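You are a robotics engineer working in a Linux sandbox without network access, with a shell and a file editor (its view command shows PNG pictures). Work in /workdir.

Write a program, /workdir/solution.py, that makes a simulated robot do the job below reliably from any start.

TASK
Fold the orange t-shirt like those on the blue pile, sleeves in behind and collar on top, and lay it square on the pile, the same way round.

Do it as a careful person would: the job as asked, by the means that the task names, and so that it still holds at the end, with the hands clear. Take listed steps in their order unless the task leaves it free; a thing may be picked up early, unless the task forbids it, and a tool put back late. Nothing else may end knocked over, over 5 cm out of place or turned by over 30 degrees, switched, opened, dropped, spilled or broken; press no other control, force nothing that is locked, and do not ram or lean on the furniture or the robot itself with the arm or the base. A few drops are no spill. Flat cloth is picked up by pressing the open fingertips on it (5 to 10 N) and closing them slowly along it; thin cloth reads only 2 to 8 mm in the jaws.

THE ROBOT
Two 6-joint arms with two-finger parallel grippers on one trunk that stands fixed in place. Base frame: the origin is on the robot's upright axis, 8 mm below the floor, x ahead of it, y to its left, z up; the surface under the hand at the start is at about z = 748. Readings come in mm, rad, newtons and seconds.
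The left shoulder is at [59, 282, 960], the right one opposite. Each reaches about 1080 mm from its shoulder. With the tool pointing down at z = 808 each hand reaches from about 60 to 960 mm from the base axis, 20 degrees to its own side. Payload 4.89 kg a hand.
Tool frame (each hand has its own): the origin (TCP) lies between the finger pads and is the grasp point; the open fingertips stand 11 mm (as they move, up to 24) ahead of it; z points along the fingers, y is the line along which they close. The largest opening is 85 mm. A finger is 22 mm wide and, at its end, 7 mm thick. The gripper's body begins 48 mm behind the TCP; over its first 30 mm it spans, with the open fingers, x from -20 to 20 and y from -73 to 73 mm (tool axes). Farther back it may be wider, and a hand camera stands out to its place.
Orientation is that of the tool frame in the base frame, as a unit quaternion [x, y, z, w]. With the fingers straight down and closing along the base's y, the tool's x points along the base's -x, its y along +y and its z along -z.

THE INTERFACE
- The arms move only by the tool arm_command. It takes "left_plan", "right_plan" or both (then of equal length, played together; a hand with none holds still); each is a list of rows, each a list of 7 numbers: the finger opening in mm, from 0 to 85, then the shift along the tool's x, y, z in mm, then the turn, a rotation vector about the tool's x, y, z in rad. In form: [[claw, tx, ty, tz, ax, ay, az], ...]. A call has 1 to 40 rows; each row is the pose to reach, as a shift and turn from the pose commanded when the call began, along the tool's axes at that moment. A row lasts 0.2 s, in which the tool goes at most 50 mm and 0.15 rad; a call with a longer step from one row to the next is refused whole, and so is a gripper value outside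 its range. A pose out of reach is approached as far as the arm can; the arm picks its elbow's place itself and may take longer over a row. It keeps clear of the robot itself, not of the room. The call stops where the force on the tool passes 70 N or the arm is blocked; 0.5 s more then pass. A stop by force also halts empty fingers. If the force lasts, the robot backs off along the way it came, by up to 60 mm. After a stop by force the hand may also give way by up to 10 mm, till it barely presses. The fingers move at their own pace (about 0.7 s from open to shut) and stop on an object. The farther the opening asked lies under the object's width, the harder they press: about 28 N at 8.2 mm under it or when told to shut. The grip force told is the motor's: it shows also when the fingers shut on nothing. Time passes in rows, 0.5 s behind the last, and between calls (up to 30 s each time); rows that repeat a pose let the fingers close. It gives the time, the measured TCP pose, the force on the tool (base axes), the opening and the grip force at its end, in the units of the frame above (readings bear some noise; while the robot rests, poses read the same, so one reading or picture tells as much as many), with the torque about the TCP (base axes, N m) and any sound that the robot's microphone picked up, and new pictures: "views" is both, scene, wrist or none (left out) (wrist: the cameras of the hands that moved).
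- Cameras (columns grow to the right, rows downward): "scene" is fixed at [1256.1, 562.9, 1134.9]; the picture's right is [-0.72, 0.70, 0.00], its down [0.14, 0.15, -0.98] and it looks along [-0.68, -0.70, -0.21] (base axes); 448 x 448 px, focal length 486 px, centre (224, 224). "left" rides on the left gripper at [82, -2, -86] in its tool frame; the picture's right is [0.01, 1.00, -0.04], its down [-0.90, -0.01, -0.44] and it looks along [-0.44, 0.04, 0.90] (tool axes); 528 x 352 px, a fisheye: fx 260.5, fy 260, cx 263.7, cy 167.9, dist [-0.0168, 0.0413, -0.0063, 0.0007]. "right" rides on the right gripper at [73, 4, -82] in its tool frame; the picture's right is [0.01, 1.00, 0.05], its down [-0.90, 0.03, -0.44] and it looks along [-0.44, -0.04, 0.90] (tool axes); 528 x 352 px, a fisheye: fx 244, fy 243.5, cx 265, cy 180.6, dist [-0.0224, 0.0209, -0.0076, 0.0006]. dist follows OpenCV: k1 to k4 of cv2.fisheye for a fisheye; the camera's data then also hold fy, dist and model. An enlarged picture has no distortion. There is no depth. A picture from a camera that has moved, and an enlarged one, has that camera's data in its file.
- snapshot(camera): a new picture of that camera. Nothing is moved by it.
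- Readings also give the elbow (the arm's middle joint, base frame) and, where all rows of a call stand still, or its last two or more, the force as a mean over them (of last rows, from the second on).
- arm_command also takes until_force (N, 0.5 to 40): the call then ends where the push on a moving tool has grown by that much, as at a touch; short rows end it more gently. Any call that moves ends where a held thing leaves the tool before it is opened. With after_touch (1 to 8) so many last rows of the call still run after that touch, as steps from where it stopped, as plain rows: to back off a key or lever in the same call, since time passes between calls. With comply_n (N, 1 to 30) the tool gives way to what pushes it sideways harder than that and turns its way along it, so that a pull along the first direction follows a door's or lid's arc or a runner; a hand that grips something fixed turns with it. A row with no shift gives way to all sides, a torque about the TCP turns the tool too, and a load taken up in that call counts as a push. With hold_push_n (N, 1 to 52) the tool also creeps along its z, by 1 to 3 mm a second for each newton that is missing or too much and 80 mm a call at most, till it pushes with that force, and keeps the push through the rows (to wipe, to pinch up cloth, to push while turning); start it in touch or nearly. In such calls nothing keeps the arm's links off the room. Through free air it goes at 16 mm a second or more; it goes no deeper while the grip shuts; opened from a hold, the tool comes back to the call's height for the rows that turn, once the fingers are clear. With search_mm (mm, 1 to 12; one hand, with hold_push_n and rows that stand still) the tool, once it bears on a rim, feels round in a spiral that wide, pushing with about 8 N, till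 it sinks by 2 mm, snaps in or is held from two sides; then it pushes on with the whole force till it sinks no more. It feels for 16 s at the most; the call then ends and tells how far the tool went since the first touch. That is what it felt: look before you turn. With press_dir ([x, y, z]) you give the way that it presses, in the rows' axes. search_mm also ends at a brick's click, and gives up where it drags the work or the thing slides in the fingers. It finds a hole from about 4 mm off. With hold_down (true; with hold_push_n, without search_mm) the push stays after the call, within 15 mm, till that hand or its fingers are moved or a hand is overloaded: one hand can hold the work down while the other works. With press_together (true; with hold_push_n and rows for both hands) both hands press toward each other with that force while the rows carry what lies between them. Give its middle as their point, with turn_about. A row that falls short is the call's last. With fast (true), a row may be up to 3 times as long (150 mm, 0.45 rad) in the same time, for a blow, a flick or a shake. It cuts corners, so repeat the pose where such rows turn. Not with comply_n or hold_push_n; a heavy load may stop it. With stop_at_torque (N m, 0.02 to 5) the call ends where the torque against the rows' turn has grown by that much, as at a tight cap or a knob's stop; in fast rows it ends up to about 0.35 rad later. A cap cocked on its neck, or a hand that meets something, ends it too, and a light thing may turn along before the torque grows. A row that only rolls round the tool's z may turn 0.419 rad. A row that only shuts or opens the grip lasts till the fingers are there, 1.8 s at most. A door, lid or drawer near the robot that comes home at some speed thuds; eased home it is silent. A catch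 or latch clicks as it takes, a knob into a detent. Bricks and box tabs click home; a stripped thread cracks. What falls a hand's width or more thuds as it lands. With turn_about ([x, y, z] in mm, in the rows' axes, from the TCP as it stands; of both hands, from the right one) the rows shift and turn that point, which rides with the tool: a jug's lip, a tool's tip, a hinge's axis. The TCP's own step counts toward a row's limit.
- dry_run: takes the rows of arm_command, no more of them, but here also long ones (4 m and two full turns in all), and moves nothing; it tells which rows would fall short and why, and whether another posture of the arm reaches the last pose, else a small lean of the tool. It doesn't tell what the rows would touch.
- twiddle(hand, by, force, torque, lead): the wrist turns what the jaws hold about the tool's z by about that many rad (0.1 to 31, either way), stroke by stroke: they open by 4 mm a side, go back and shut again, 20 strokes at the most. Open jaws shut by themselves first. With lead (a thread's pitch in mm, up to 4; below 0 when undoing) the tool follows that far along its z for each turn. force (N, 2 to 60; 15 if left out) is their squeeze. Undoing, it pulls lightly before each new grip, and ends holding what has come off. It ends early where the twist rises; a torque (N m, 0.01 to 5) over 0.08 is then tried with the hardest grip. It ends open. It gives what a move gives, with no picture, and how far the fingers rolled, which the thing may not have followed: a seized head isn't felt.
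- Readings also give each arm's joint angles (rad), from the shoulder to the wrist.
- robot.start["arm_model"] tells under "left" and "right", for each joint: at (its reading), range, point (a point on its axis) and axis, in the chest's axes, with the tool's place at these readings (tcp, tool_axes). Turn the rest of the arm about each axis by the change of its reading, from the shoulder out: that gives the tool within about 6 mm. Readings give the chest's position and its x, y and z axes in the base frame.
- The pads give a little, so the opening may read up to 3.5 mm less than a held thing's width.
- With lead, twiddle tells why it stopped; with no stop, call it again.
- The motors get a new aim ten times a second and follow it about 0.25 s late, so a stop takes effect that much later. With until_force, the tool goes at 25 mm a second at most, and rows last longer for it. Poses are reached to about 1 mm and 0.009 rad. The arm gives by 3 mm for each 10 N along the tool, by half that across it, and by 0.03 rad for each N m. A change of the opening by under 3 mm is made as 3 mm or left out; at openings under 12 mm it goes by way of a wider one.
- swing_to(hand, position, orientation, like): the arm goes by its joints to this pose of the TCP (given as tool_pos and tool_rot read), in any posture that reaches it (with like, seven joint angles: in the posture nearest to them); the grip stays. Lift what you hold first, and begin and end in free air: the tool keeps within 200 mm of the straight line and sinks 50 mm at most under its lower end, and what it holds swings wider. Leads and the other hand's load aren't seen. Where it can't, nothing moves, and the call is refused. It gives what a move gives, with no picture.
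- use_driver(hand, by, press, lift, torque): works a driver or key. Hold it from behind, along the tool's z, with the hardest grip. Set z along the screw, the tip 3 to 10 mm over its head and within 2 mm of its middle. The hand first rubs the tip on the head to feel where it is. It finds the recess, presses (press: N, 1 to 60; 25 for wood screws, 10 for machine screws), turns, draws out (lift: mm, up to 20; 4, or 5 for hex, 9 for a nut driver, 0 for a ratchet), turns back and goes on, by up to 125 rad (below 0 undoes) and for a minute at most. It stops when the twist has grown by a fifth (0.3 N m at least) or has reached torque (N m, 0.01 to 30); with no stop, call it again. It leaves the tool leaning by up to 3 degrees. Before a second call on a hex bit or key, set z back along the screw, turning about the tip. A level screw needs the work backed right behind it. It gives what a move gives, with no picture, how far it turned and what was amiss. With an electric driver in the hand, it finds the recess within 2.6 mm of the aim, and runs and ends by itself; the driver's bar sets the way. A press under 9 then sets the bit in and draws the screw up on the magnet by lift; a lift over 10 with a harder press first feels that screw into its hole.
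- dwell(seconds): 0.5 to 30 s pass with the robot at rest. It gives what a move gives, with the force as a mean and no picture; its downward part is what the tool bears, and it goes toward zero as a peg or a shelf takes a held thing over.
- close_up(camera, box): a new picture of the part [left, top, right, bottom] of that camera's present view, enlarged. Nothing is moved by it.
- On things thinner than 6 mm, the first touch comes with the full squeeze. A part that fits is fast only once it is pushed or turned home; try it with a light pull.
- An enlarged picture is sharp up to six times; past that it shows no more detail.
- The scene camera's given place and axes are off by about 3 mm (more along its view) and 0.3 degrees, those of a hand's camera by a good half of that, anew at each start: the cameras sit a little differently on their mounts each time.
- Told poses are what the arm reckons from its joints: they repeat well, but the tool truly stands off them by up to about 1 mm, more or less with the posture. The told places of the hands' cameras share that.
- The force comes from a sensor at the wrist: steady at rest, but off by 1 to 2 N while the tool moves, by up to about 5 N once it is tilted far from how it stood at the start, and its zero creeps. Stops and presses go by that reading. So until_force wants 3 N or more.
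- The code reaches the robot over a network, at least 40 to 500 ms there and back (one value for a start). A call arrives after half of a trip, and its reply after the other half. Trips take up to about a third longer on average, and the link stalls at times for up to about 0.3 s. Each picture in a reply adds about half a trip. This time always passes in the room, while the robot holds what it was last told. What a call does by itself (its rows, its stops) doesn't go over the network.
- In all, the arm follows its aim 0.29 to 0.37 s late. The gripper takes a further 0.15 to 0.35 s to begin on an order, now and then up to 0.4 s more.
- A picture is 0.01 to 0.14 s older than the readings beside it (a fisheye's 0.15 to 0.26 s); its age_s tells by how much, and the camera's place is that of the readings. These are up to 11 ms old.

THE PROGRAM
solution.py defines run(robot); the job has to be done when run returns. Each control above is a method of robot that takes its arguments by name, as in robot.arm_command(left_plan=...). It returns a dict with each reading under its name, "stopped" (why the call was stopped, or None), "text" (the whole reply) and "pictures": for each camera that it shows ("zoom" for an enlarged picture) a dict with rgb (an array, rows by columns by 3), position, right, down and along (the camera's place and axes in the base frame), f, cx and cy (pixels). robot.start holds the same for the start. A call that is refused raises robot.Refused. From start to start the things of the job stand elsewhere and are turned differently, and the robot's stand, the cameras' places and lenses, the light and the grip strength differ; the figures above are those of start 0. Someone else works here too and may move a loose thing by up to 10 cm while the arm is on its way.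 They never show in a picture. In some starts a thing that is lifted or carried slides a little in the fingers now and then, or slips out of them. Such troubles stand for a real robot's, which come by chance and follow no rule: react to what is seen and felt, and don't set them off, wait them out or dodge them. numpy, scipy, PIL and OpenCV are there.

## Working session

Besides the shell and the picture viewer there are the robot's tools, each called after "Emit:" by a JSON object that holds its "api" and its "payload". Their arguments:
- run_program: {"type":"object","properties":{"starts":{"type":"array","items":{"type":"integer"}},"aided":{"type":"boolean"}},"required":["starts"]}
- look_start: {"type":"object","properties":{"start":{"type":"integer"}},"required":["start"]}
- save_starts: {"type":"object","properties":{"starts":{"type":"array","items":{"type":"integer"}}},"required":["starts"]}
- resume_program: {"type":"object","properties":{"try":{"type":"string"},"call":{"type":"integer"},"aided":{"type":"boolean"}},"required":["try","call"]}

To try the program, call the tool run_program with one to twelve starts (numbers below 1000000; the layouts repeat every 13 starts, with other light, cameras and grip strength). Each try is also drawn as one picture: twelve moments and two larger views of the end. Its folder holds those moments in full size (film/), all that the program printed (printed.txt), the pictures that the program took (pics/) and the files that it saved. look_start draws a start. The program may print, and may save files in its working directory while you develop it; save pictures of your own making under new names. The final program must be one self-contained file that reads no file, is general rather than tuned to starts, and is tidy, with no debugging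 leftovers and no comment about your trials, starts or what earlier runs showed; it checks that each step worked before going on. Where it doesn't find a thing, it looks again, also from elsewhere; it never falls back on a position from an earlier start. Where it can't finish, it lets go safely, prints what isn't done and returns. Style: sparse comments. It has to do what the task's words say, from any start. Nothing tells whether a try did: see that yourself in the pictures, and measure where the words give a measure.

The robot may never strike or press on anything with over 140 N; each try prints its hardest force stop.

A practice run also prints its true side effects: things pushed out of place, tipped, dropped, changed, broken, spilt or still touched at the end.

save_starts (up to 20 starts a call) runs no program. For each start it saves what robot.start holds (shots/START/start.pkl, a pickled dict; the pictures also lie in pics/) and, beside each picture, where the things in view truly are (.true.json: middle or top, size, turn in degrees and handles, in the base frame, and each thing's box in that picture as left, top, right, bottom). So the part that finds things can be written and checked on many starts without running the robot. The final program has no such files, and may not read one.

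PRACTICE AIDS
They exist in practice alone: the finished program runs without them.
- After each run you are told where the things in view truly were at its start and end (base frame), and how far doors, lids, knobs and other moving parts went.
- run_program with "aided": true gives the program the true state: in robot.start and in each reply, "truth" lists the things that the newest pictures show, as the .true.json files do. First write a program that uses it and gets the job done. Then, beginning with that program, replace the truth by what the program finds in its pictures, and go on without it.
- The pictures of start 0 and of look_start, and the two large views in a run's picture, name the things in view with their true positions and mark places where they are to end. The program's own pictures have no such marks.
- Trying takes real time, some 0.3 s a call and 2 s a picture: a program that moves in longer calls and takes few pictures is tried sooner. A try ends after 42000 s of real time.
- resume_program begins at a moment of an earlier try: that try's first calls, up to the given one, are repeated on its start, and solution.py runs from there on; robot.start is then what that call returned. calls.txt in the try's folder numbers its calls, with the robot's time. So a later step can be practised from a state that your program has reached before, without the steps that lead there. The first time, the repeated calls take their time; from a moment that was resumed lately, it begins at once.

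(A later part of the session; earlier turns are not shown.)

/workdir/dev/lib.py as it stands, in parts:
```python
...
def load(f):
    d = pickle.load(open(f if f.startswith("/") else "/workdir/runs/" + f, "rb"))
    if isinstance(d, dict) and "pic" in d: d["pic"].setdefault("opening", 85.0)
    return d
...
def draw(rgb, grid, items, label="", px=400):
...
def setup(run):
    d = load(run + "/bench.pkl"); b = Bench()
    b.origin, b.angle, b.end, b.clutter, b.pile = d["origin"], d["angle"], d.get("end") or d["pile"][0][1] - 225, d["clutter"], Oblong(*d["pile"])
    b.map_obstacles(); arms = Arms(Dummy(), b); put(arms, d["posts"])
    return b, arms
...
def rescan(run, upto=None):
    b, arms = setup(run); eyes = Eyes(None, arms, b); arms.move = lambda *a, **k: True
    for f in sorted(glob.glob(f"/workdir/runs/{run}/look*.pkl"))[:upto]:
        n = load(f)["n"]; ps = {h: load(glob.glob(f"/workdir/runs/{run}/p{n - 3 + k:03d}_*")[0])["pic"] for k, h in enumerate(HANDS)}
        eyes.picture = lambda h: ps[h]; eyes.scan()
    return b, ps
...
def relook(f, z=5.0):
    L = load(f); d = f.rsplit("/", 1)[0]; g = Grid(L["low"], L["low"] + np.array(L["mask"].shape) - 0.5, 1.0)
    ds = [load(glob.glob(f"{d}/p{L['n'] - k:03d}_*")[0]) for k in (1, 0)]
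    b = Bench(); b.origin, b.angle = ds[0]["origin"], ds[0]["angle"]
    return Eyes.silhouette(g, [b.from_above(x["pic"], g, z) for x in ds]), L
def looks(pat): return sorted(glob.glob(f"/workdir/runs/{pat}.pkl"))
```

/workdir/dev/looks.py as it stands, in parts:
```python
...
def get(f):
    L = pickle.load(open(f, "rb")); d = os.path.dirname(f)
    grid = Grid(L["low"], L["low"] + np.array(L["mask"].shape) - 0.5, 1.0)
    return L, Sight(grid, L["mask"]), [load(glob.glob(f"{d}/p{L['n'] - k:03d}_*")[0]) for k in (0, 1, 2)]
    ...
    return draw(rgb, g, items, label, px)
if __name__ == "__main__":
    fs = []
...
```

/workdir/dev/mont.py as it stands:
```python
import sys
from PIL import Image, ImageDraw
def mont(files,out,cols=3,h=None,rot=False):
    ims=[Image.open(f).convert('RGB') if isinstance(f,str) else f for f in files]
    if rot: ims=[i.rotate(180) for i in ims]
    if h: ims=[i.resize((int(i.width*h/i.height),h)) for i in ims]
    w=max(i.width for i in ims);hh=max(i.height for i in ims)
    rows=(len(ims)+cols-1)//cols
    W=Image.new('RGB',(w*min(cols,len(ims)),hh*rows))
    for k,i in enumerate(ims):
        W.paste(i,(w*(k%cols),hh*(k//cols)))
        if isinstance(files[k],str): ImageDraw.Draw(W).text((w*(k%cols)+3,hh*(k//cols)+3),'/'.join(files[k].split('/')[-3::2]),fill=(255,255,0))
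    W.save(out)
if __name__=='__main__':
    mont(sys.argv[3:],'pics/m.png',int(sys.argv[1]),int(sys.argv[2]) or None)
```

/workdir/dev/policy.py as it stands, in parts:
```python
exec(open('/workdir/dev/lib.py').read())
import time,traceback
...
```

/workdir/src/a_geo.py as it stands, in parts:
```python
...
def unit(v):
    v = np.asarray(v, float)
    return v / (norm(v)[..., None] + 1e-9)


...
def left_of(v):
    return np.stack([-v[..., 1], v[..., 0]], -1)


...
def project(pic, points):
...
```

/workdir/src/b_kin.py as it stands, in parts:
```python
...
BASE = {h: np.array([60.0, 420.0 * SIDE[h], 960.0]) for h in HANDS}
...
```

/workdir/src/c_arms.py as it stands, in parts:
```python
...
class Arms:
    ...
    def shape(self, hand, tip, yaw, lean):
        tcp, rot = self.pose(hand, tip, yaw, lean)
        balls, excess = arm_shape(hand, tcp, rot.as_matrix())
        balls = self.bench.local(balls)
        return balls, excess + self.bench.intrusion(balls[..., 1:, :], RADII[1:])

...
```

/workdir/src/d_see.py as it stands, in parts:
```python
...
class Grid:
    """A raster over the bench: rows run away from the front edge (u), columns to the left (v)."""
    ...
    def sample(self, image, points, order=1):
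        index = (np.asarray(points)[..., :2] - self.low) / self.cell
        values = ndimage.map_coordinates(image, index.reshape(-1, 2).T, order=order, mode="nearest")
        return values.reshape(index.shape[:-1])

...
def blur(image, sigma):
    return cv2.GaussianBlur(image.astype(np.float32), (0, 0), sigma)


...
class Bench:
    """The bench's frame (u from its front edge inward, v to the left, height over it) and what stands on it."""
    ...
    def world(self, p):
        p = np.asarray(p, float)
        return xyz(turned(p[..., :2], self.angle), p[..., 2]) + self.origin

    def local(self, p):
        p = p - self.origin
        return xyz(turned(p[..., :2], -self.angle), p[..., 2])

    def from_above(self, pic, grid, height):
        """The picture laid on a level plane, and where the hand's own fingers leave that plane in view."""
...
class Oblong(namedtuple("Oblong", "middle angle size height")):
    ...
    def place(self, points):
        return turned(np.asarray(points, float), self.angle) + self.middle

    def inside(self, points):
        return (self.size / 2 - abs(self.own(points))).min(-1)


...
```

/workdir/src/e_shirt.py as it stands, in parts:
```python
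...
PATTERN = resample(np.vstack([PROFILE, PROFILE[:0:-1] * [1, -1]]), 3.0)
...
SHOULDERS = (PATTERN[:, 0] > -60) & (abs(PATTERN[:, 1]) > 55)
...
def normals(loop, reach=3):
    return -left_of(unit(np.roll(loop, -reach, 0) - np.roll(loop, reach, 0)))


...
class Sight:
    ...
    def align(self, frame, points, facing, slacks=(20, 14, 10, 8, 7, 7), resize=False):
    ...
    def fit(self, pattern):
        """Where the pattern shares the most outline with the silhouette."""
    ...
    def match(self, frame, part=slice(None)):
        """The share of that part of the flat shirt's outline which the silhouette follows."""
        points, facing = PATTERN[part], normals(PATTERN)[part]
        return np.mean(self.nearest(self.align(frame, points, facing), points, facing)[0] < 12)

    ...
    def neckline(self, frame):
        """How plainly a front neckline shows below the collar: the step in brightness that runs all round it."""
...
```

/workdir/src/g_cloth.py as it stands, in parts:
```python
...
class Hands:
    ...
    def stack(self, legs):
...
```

View /workdir/pics/m.png

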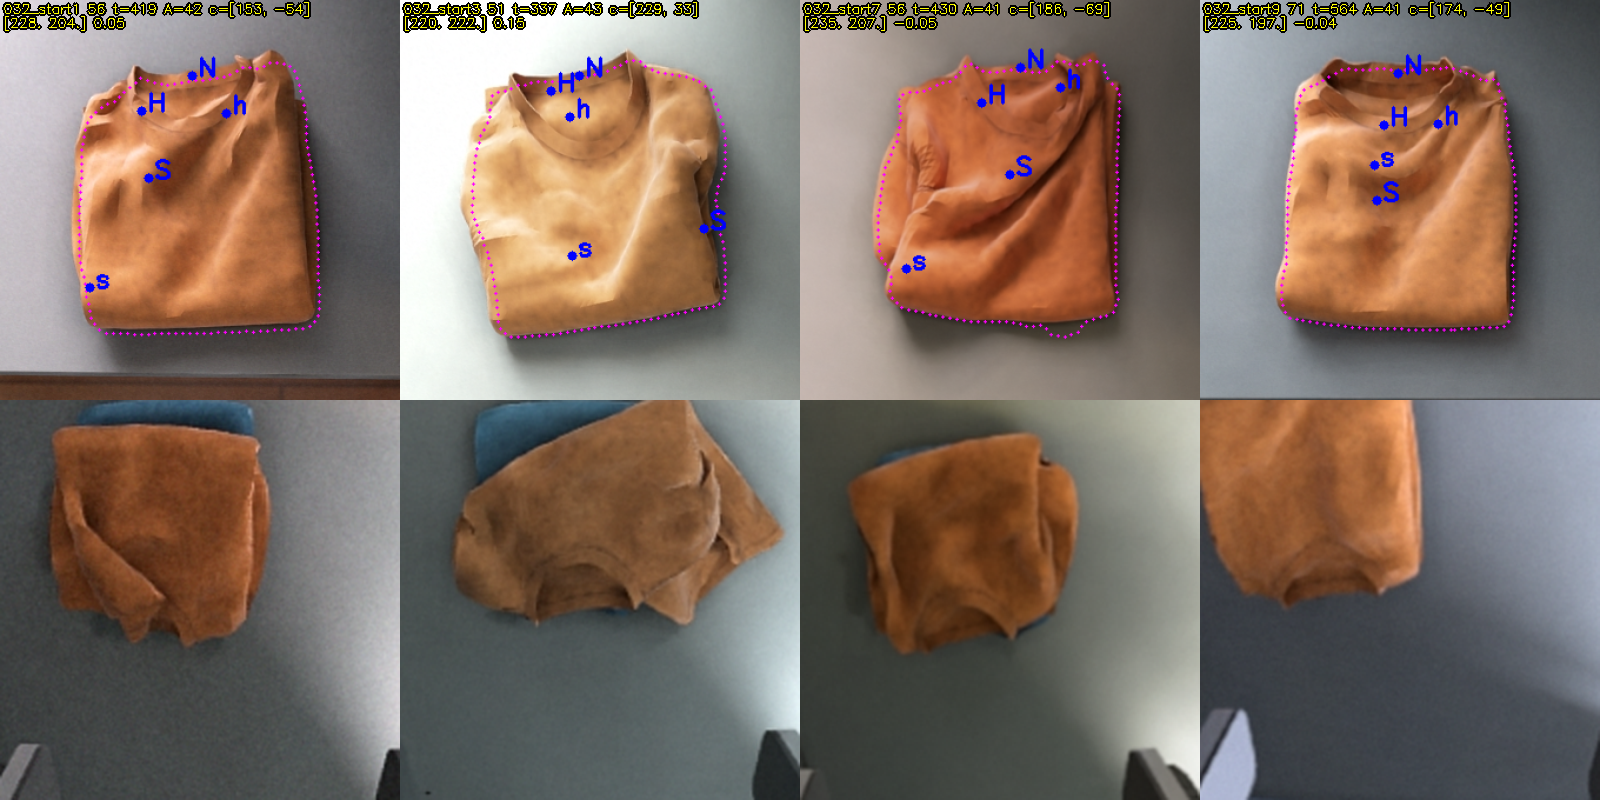

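```bash
cd /workdir && python3 - <<'E'
exec(open('/workdir/dev/looks.py').read().split('if __name__')[0])
ims=[]
for n,k in ((1,44),(3,44),(4,40),(5,40),(7,44),(8,44),(9,64),(4,28)):
    f=f'/workdir/runs/032_start{n}/look{k:03d}.pkl'
    L,s,ds=get(f); b=Bench(); b.origin,b.angle=ds[0]["origin"],ds[0]["angle"]
    it,tx=pickle.load(open(f.replace("look","mark"),"rb"))
    c=L["truth"][4,:2]+[105,0]; g=Grid(c-135,c+135,0.6)
    ims.append(draw(b.from_above(ds[0]["pic"],g,8.0)[0],g,[x for x in it if x[2]>1],f"{n}",400))
mont(ims,'/workdir/pics/m.png',4)
E
for n in 1 3 4 5 7 8 9; do awk '/MARK half/{f=1} f{c++} c==3{print;exit}' runs/032_start$n/log.txt | grep -o " o=[0-9.]*\|F=[^]]*" | tr '\n' ' '; echo; done
```

```text
F=[0.8, -0.8, 2.8  o=2.1 F=[2.2, -0.5, 6.2  o=4.8 
F=[1.3, -0.8, 6.8  o=1.5 F=[-0.6, -1.0, 3.1  o=2.5 
F=[-0.1, -0.6, 6.5  o=2.4 F=[1.1, -0.9, 6.7  o=4.4 
F=[-2.4, -0.9, 7.1  o=4.8 F=[1.6, -0.5, 7.1  o=3.6 
F=[1.0, -0.1, 3.1  o=2.0 F=[1.0, 0.4, 5.1  o=4.1 
F=[1.2, -0.5, 7.5  o=2.0 F=[1.1, -0.4, 3.5  o=3.5 
F=[1.3, 1.0, 7.0  o=3.1 F=[1.5, 1.6, 6.5  o=5.2 
```

View /workdir/pics/m.png

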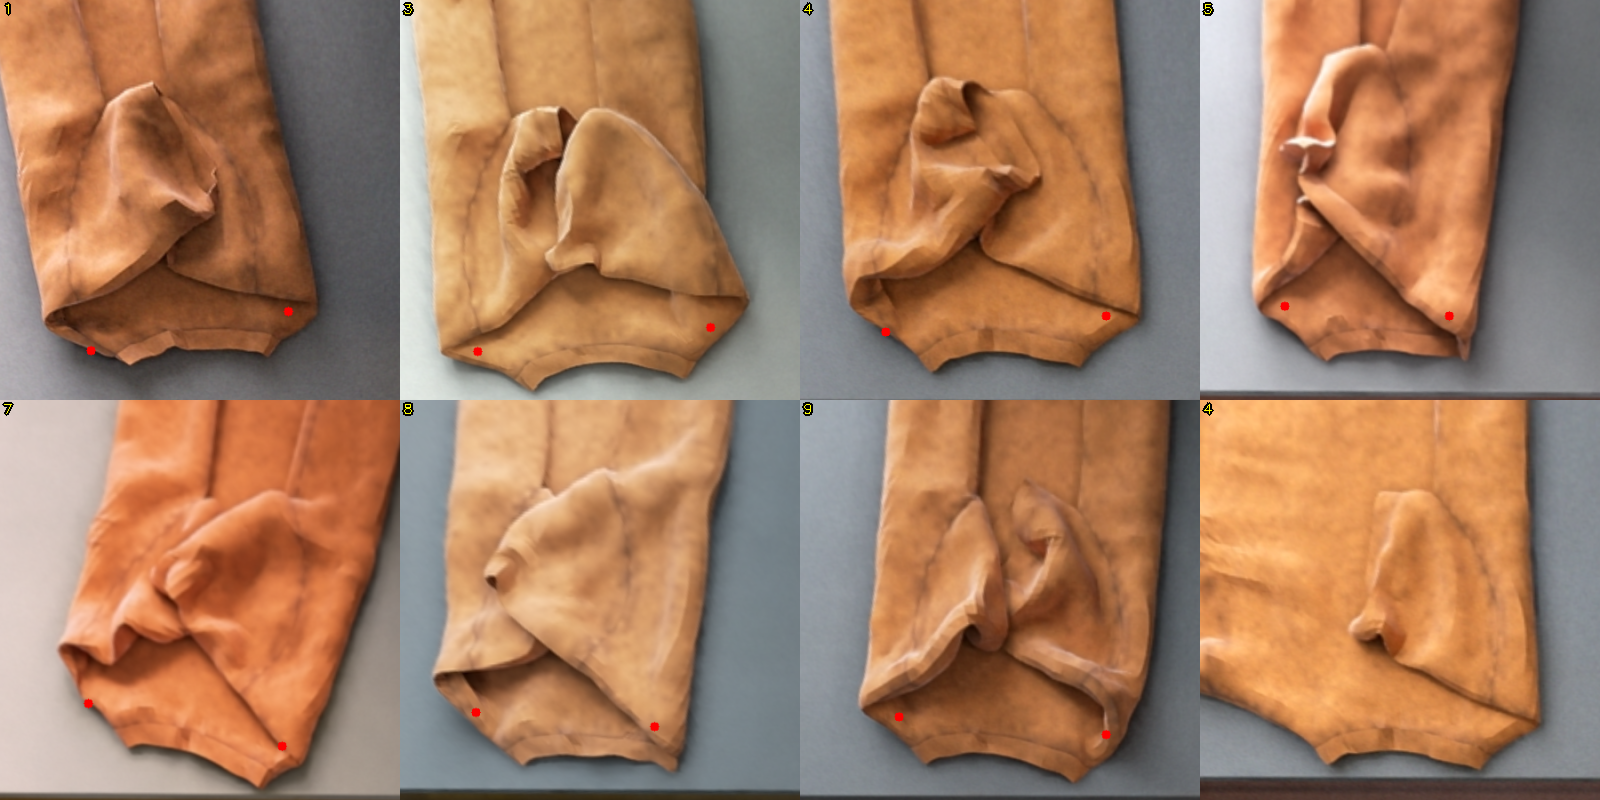

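```bash
cd /workdir && python3 - <<'E'
exec(open('/workdir/dev/looks.py').read().split('if __name__')[0])
ims=[]
for n,k in ((5,24),(5,28),(9,64)):
    f=f'/workdir/runs/032_start{n}/look{k:03d}.pkl'
    L,s,ds=get(f); b,_=setup(f'032_start{n}')
    c=b.pile.middle; g=Grid(c-135,c+135,0.6)
    p=load(glob.glob(f'/workdir/runs/032_start{n}/p008_*')[0])["pic"] if k!=24 else ds[0]["pic"]
    ims.append(draw(b.from_above(p,g,35.0)[0]*1.6,g,[],f"{n}",400))
mont(ims,'/workdir/pics/m.png',3)
print([o for o in load(glob.glob(f'/workdir/runs/032_start5/p008_*')[0])['truth'] if 'blue' in o['name']])
E
```

```text
[{'name': 'folded blue t-shirt', 'centre': [679.0, -598.0, 772.0], 'size': [189.0, 229.0, 21.0], 'yaw': -103.0, 'tilt': 0, 'foot_top_z': [762.0, 783.0]}, {'name': 'folded blue t-shirt', 'centre': [688.0, -608.0, 751.0], 'size': [189.0, 229.0, 21.0], 'yaw': -106.0, 'tilt': 0, 'foot_top_z': [739.0, 764.0]}]
```

View /workdir/pics/m.png

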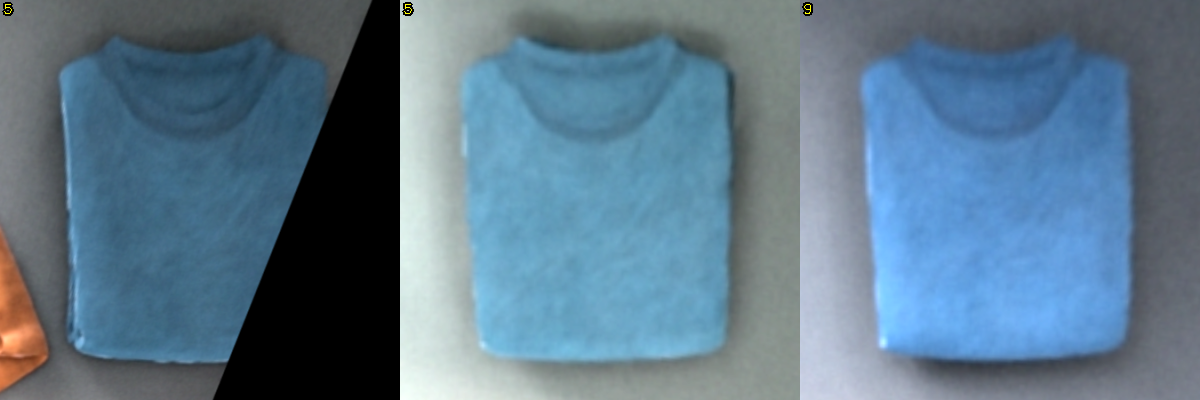

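```bash
cd /workdir && for n in 0 1 2 3 4 5 7 8 9 10; do echo -n "$n: "; grep -h "MARK m=\|MARK hold\|MARK side" runs/032_start$n/log.txt | tail -n +5 | sed 's/MARK //; s/0\././g' | awk '{printf "%s | ", $0} /side/{exit}'; echo; done
```

```text
0: hold 1 | m=.92 h=1.00 s=.95 n=.11 t=12 | m=.75 h=1.00 s=.77 n=.15 t=13 | side | 
1: hold 1 | m=.83 h=.94 s=.90 n=.07 t=15 | side | 
2: hold 1 | m=.43 h=.86 s=.21 n=.08 t=-30 | hold 1 | m=.75 h=1.00 s=1.00 n=.08 t=16 | side | 
3: hold 1 | m=.72 h=.87 s=.76 n=.09 t=-8 | hold -1 | m=.82 h=1.00 s=.77 n=.08 t=26 | hold 1 | m=.76 h=1.00 s=.58 n=.06 t=22 | side | 
4: hold 1 | m=.86 h=1.00 s=.97 n=.08 t=12 | side | 
5: hold 1 | m=.71 h=1.00 s=1.00 n=.07 t=17 | side | 
7: hold 1 | m=.64 h=1.00 s=.73 n=.05 t=16 | side | 
8: hold 1 | m=.58 h=.87 s=1.00 n=.24 t=-7 | hold 1 | m=.70 h=1.00 s=.97 n=.06 t=16 | side | 
9: hold 1 | m=.90 h=1.00 s=1.00 n=.07 t=-16 | hold -1 | m=.96 h=1.00 s=1.00 n=.14 t=19 | hold 1 | m=.91 h=1.00 s=1.00 n=.12 t=22 | hold 1 | m=.85 h=.92 s=1.00 n=.08 t=-5 | hold -1 | m=.93 h=1.00 s=1.00 n=.18 t=12 | hold 1 | m=.95 h=1.00 s=1.00 n=.13 t=15 | hold 1 | m=.87 h=1.00 s=1.00 n=.07 t=21 | side | 
10: hold 1 | m=.79 h=1.00 s=.91 n=.16 t=13 | side | 
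```

```bash
cd /workdir && cat > dev/necks.py <<'E'
exec(open('/workdir/dev/lib.py').read())
import os
out=[]
for f in looks('0[123]*/look*'):
    L=load(f); t=L.get("truth")
    if t is None or (L["open"] or 0)<0.86 or t.shape[0]<5: continue
    try: s,_=relook(f)
    except Exception as e: continue
    fr=s.fit(PATTERN)
    if s.match(fr)<0.55 or s.match(fr,SHOULDERS)<0.55: continue
    up=left_of(t[4,:2]-t[:2,:2].mean(0))@(t[0,:2]-t[1,:2])>0
    part=PATTERN[:,0]>-60
    top=s.align(fr,PATTERN[part],normals(PATTERN)[part])
    g=Grid((-130,-100),(30,100),1.0); P=top.place(g.points)
    crops=[np.stack([s.grid.sample(rgb[...,c],P) for c in range(3)],-1) for rgb,_ in s.views]
    out.append((f[14:-4].replace("start","").replace("look",""),up,crops,s.inside(P),s.neckline(fr)))
pickle.dump(out,open('/tmp/necks.pkl','wb')); print(len(out),sum(o[1] for o in out))
g=Grid((-130,-100),(30,100),1.0)
out.sort(key=lambda o:-o[1].astype(int))
mont([draw(o[2][1],g,[],f"{o[0]} {int(o[1])} {o[4]:.2f}",200) for o in out],'/workdir/pics/m.png',9)
E
timeout 570 python3 dev/necks.py
```

```text
30 10
```

View /workdir/pics/m.png

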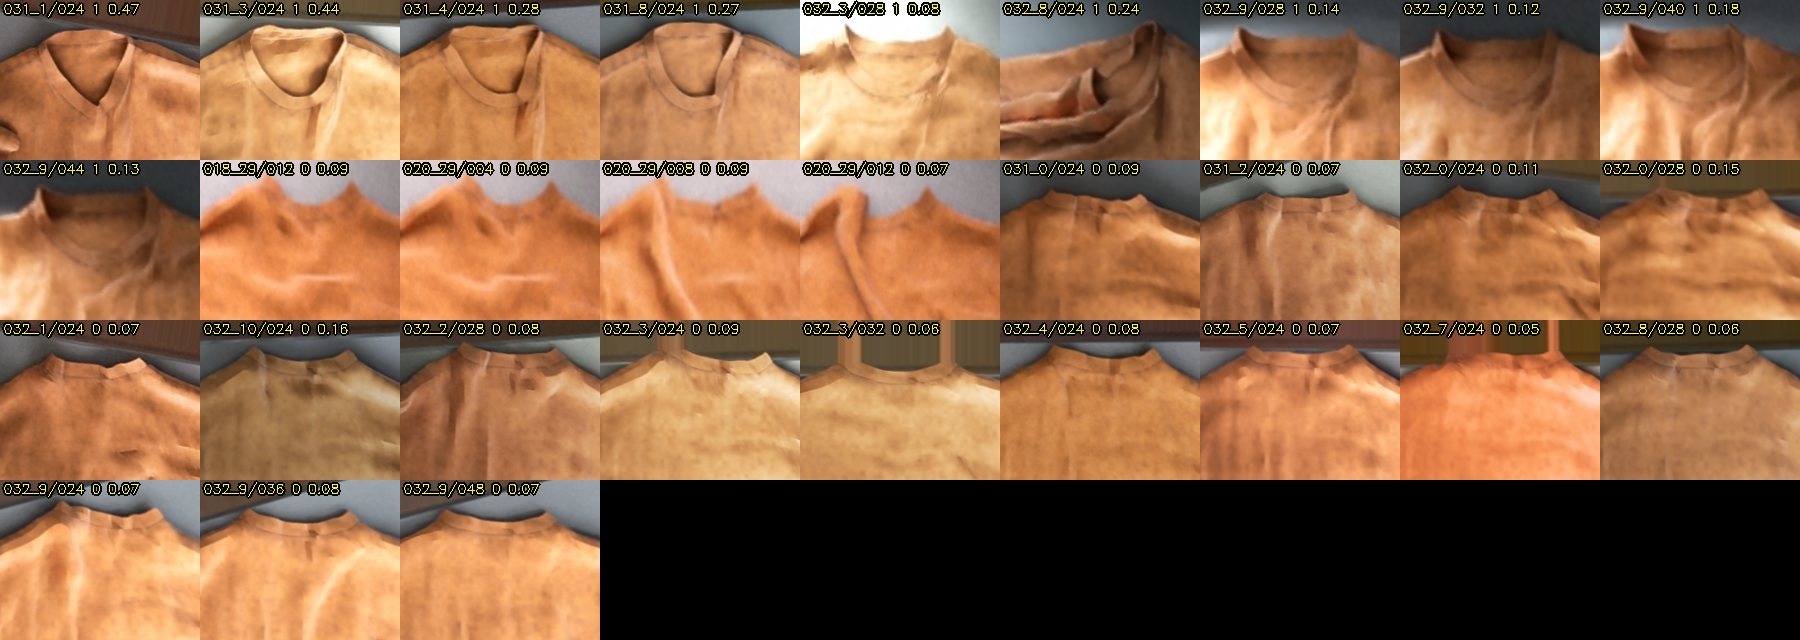

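```bash
cd /workdir && cat > /tmp/n.py <<'E'
exec(open('/workdir/dev/lib.py').read())
out=pickle.load(open('/tmp/necks.pkl','rb')); g=Grid((-130,-100),(30,100),1.0)
t=np.linspace(-1,1,31)
curves=np.array([np.c_[-25-d*(1-abs(t)**p),c+w*t] for d in range(24,66,3) for w in range(30,52,3) for c in range(-12,13,3) for p in (1.3,2,3)])
way=unit(np.gradient(curves,axis=1)); outw=left_of(way)
for k in (2,3):
  for pc in (20,35):
    sc=[]
    for name,up,crops,ins,old in out:
        r=[]
        for rgb in crops:
            light=blur(np.log(rgb[...,1]+10),1.0)
            r.append(np.percentile(g.sample(light,curves+k*outw)-g.sample(light,curves-k*outw),pc,axis=1).max())
        sc.append((up,np.mean(r)))
    print(k,pc,np.round([s for u,s in sc if u],3),np.round(sorted(s for u,s in sc if not u)[-6:],3))
E
python3 /tmp/n.py
```

```text
2 20 [0.153 0.257 0.151 0.139 0.018 0.032 0.048 0.025 0.042 0.034] [0.046 0.048 0.051 0.052 0.062 0.092]
2 35 [0.437 0.469 0.224 0.29  0.042 0.077 0.075 0.064 0.08  0.069] [0.061 0.066 0.076 0.076 0.084 0.123]
3 20 [0.223 0.368 0.183 0.212 0.03  0.053 0.064 0.037 0.065 0.043] [0.061 0.069 0.072 0.078 0.086 0.138]
3 35 [0.582 0.53  0.289 0.408 0.056 0.106 0.1   0.089 0.109 0.091] [0.086 0.095 0.107 0.108 0.118 0.183]
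```

```bash
cd /workdir && cat > dev/pinches.py <<'E'
import re,glob,sys,numpy as np
pat=re.compile(r"([lr]): (\[.*?\]) y=(\S+) ln=(\[.*?\]) e=(\S+) F=(\[.*?\]) o=(\S+)")
rows=[]
for d in sorted(glob.glob('/workdir/runs/'+sys.argv[1])):
    L=[l for l in open(d+'/log.txt').read().replace('np.float64','').split('\n') if l.startswith('   t=')]
    for a,b in zip(L,L[1:]):
        for p,q in zip(pat.findall(a),pat.findall(b)):
            if 20<float(p[6])<30 and float(q[6])<10 and eval(q[1])[2]<3:
                y=float(q[2]); ln=np.array(eval(q[3])); pitch=ln@[np.cos(y),np.sin(y)]; roll=ln@[-np.sin(y),np.cos(y)]
                rows.append((float(q[6]),d[-7:],b.split()[0],q[0],np.round(eval(q[1])[:2]).astype(int),f"p={pitch:.2f} r={roll:.2f} e={p[4]},{q[4]}",eval(p[5])[2],eval(q[5])[2]))
rows.sort(key=lambda r:r[0]); print(len(rows))
for r in rows:
    if r[0]<1.3 or r[-1]<0.6: print(*r)
print(np.percentile([r[-1] for r in rows],[5,25,50,75,95]),np.percentile([r[-2] for r in rows],[5,25,50,75,95]))
E
python3 dev/pinches.py '032*'
```

```text
98
0.0 _start1 t=256.6 l [ 76 176] p=0.12 r=-0.12 e=2.2,1.7 2.7 2.9
0.0 _start1 t=279.8 l [ 81 177] p=0.12 r=-0.12 e=2.3,1.4 5.3 3.7
0.0 _start2 t=150.5 r [65 88] p=0.00 r=0.12 e=2.9,2.6 3.1 1.2
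0.4 _start0 t=268.4 l [115 219] p=0.12 r=-0.12 e=2.5,1.5 3.3 2.3
3.9 _start1 t=169.8 l [148 153] p=-0.48 r=0.11 e=1.0,0.9 0.5 0.0
[1.37  2.8   3.4   4.65  6.015] [1.14  2.325 3.3   4.2   5.93 ]
```

```bash
cd /workdir && python3 - <<'E'
exec(open('/workdir/dev/lib.py').read())
names="tip f+ f- cam g1 g2 wrist knuck a fa1 fa2 fa3 b elbow up".split()
b,arms=setup('032_start1'); print(b.end,b.pile, b.local(BASE['right']))
for lean in ([0,0],[0,-.2],[0,-.4],[.3,-.3]):
    balls,f=arms.shape('right',np.array([184.,-449,57]),0.02,np.array(lean,float))
    print(lean,round(float(f)),[(n,x.round().astype(int).tolist()) for n,x in zip(names,balls)][8:13:2])
ims=[]
for n in (1,7):
    b,ps=rescan(f'032_start{n}',1); b.grid=Grid((-420,-900),(640,300),2.0); b.clutter=np.zeros(b.grid.shape,bool); ims.append(Image.fromarray(ps['right']['rgb'][::-1,::-1]))
    ims.append(Image.fromarray(load(glob.glob(f'/workdir/runs/032_start{n}/p008_*')[0])["pic"]['rgb'][::-1,::-1]))
    ims.append(Image.open(glob.glob(f'/workdir/runs/032_start{n}/k_*end_scene.png')[0]))
mont(ims,'/workdir/pics/m.png',3,300)
E
```

```text
-587.527749826562 Oblong(middle=array([ 190.39563902, -366.24355153]), angle=np.float64(0.018289875615962625), size=array([217.83854148, 179.16970591]), height=np.float64(41.446373294274736)) [-286.2591444  -623.63727868  224.32624373]
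[0, 0] 58 [('a', [94, -583, 322]), ('fa2', [-29, -594, 475]), ('b', [-152, -605, 627])]
[0, -0.2] 38 [('a', [109, -539, 322]), ('fa2', [-15, -564, 472]), ('b', [-139, -588, 622])]
[0, -0.4] 29 [('a', [123, -495, 315]), ('fa2', [1, -532, 463]), ('b', [-121, -568, 612])]
[0.3, -0.3] 23 [('a', [53, -520, 281]), ('fa2', [-42, -547, 450]), ('b', [-138, -575, 620])]
```

View /workdir/pics/m.png

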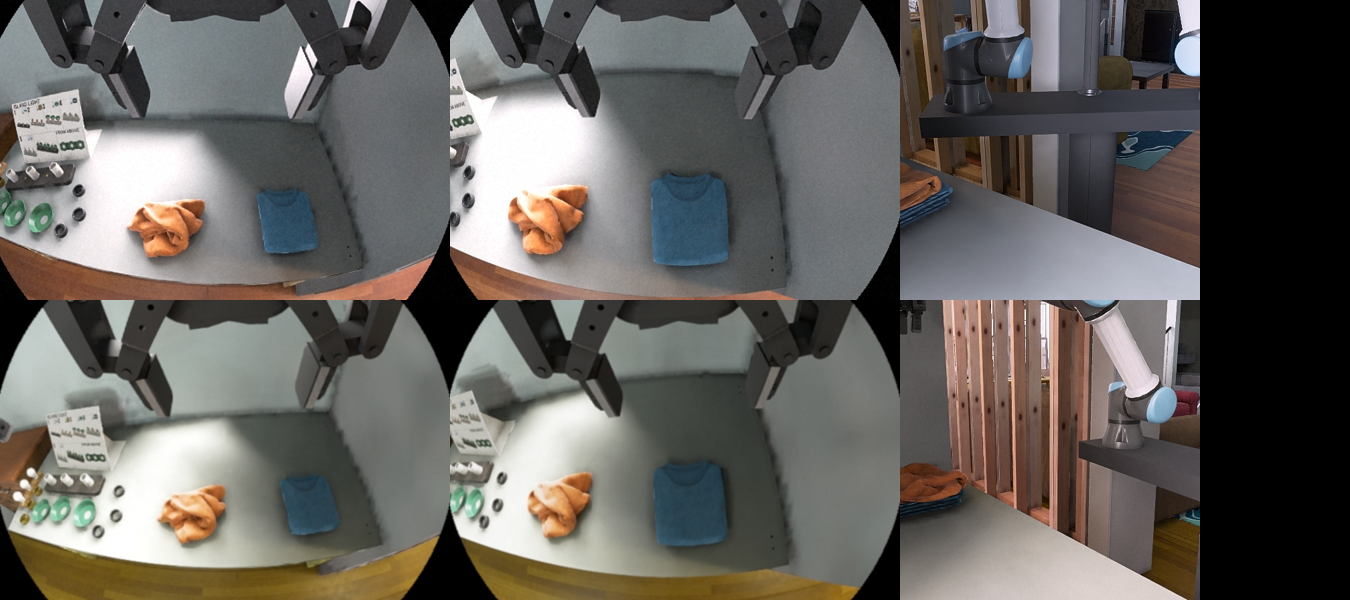

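```bash
cd /workdir && python3 - <<'E'
exec(open('/workdir/dev/lib.py').read())
ims=[]
for n in (1,7,5):
    b,arms=setup(f'032_start{n}')
    for k in (9,10):
        p=load(glob.glob(f'/workdir/runs/032_start{n}/p{k:03d}_*')[0])["pic"]; im=cv2.resize(p['rgb'],None,fx=2,fy=2)
        v=b.pile.middle[1]-255
        for u,c in ((0,(255,0,0)),(-40,(0,255,0)),(-80,(0,0,255))):
            for q in project(p,b.world(np.array([[u,v,z] for z in range(-740,600,40)],float))): cv2.circle(im,tuple((2*q).astype(int)),1,c,-1)
        for q in project(p,b.world(np.array([[u,v,0] for u in range(0,600,30)],float))): cv2.circle(im,tuple((2*q).astype(int)),1,(255,255,0),-1)
        ims.append(Image.fromarray(im[:300,:450][::-1,::-1]))
mont(ims[0::2]+ims[1::2],'/workdir/pics/m.png',3)
E
```

```text
(no output)
```

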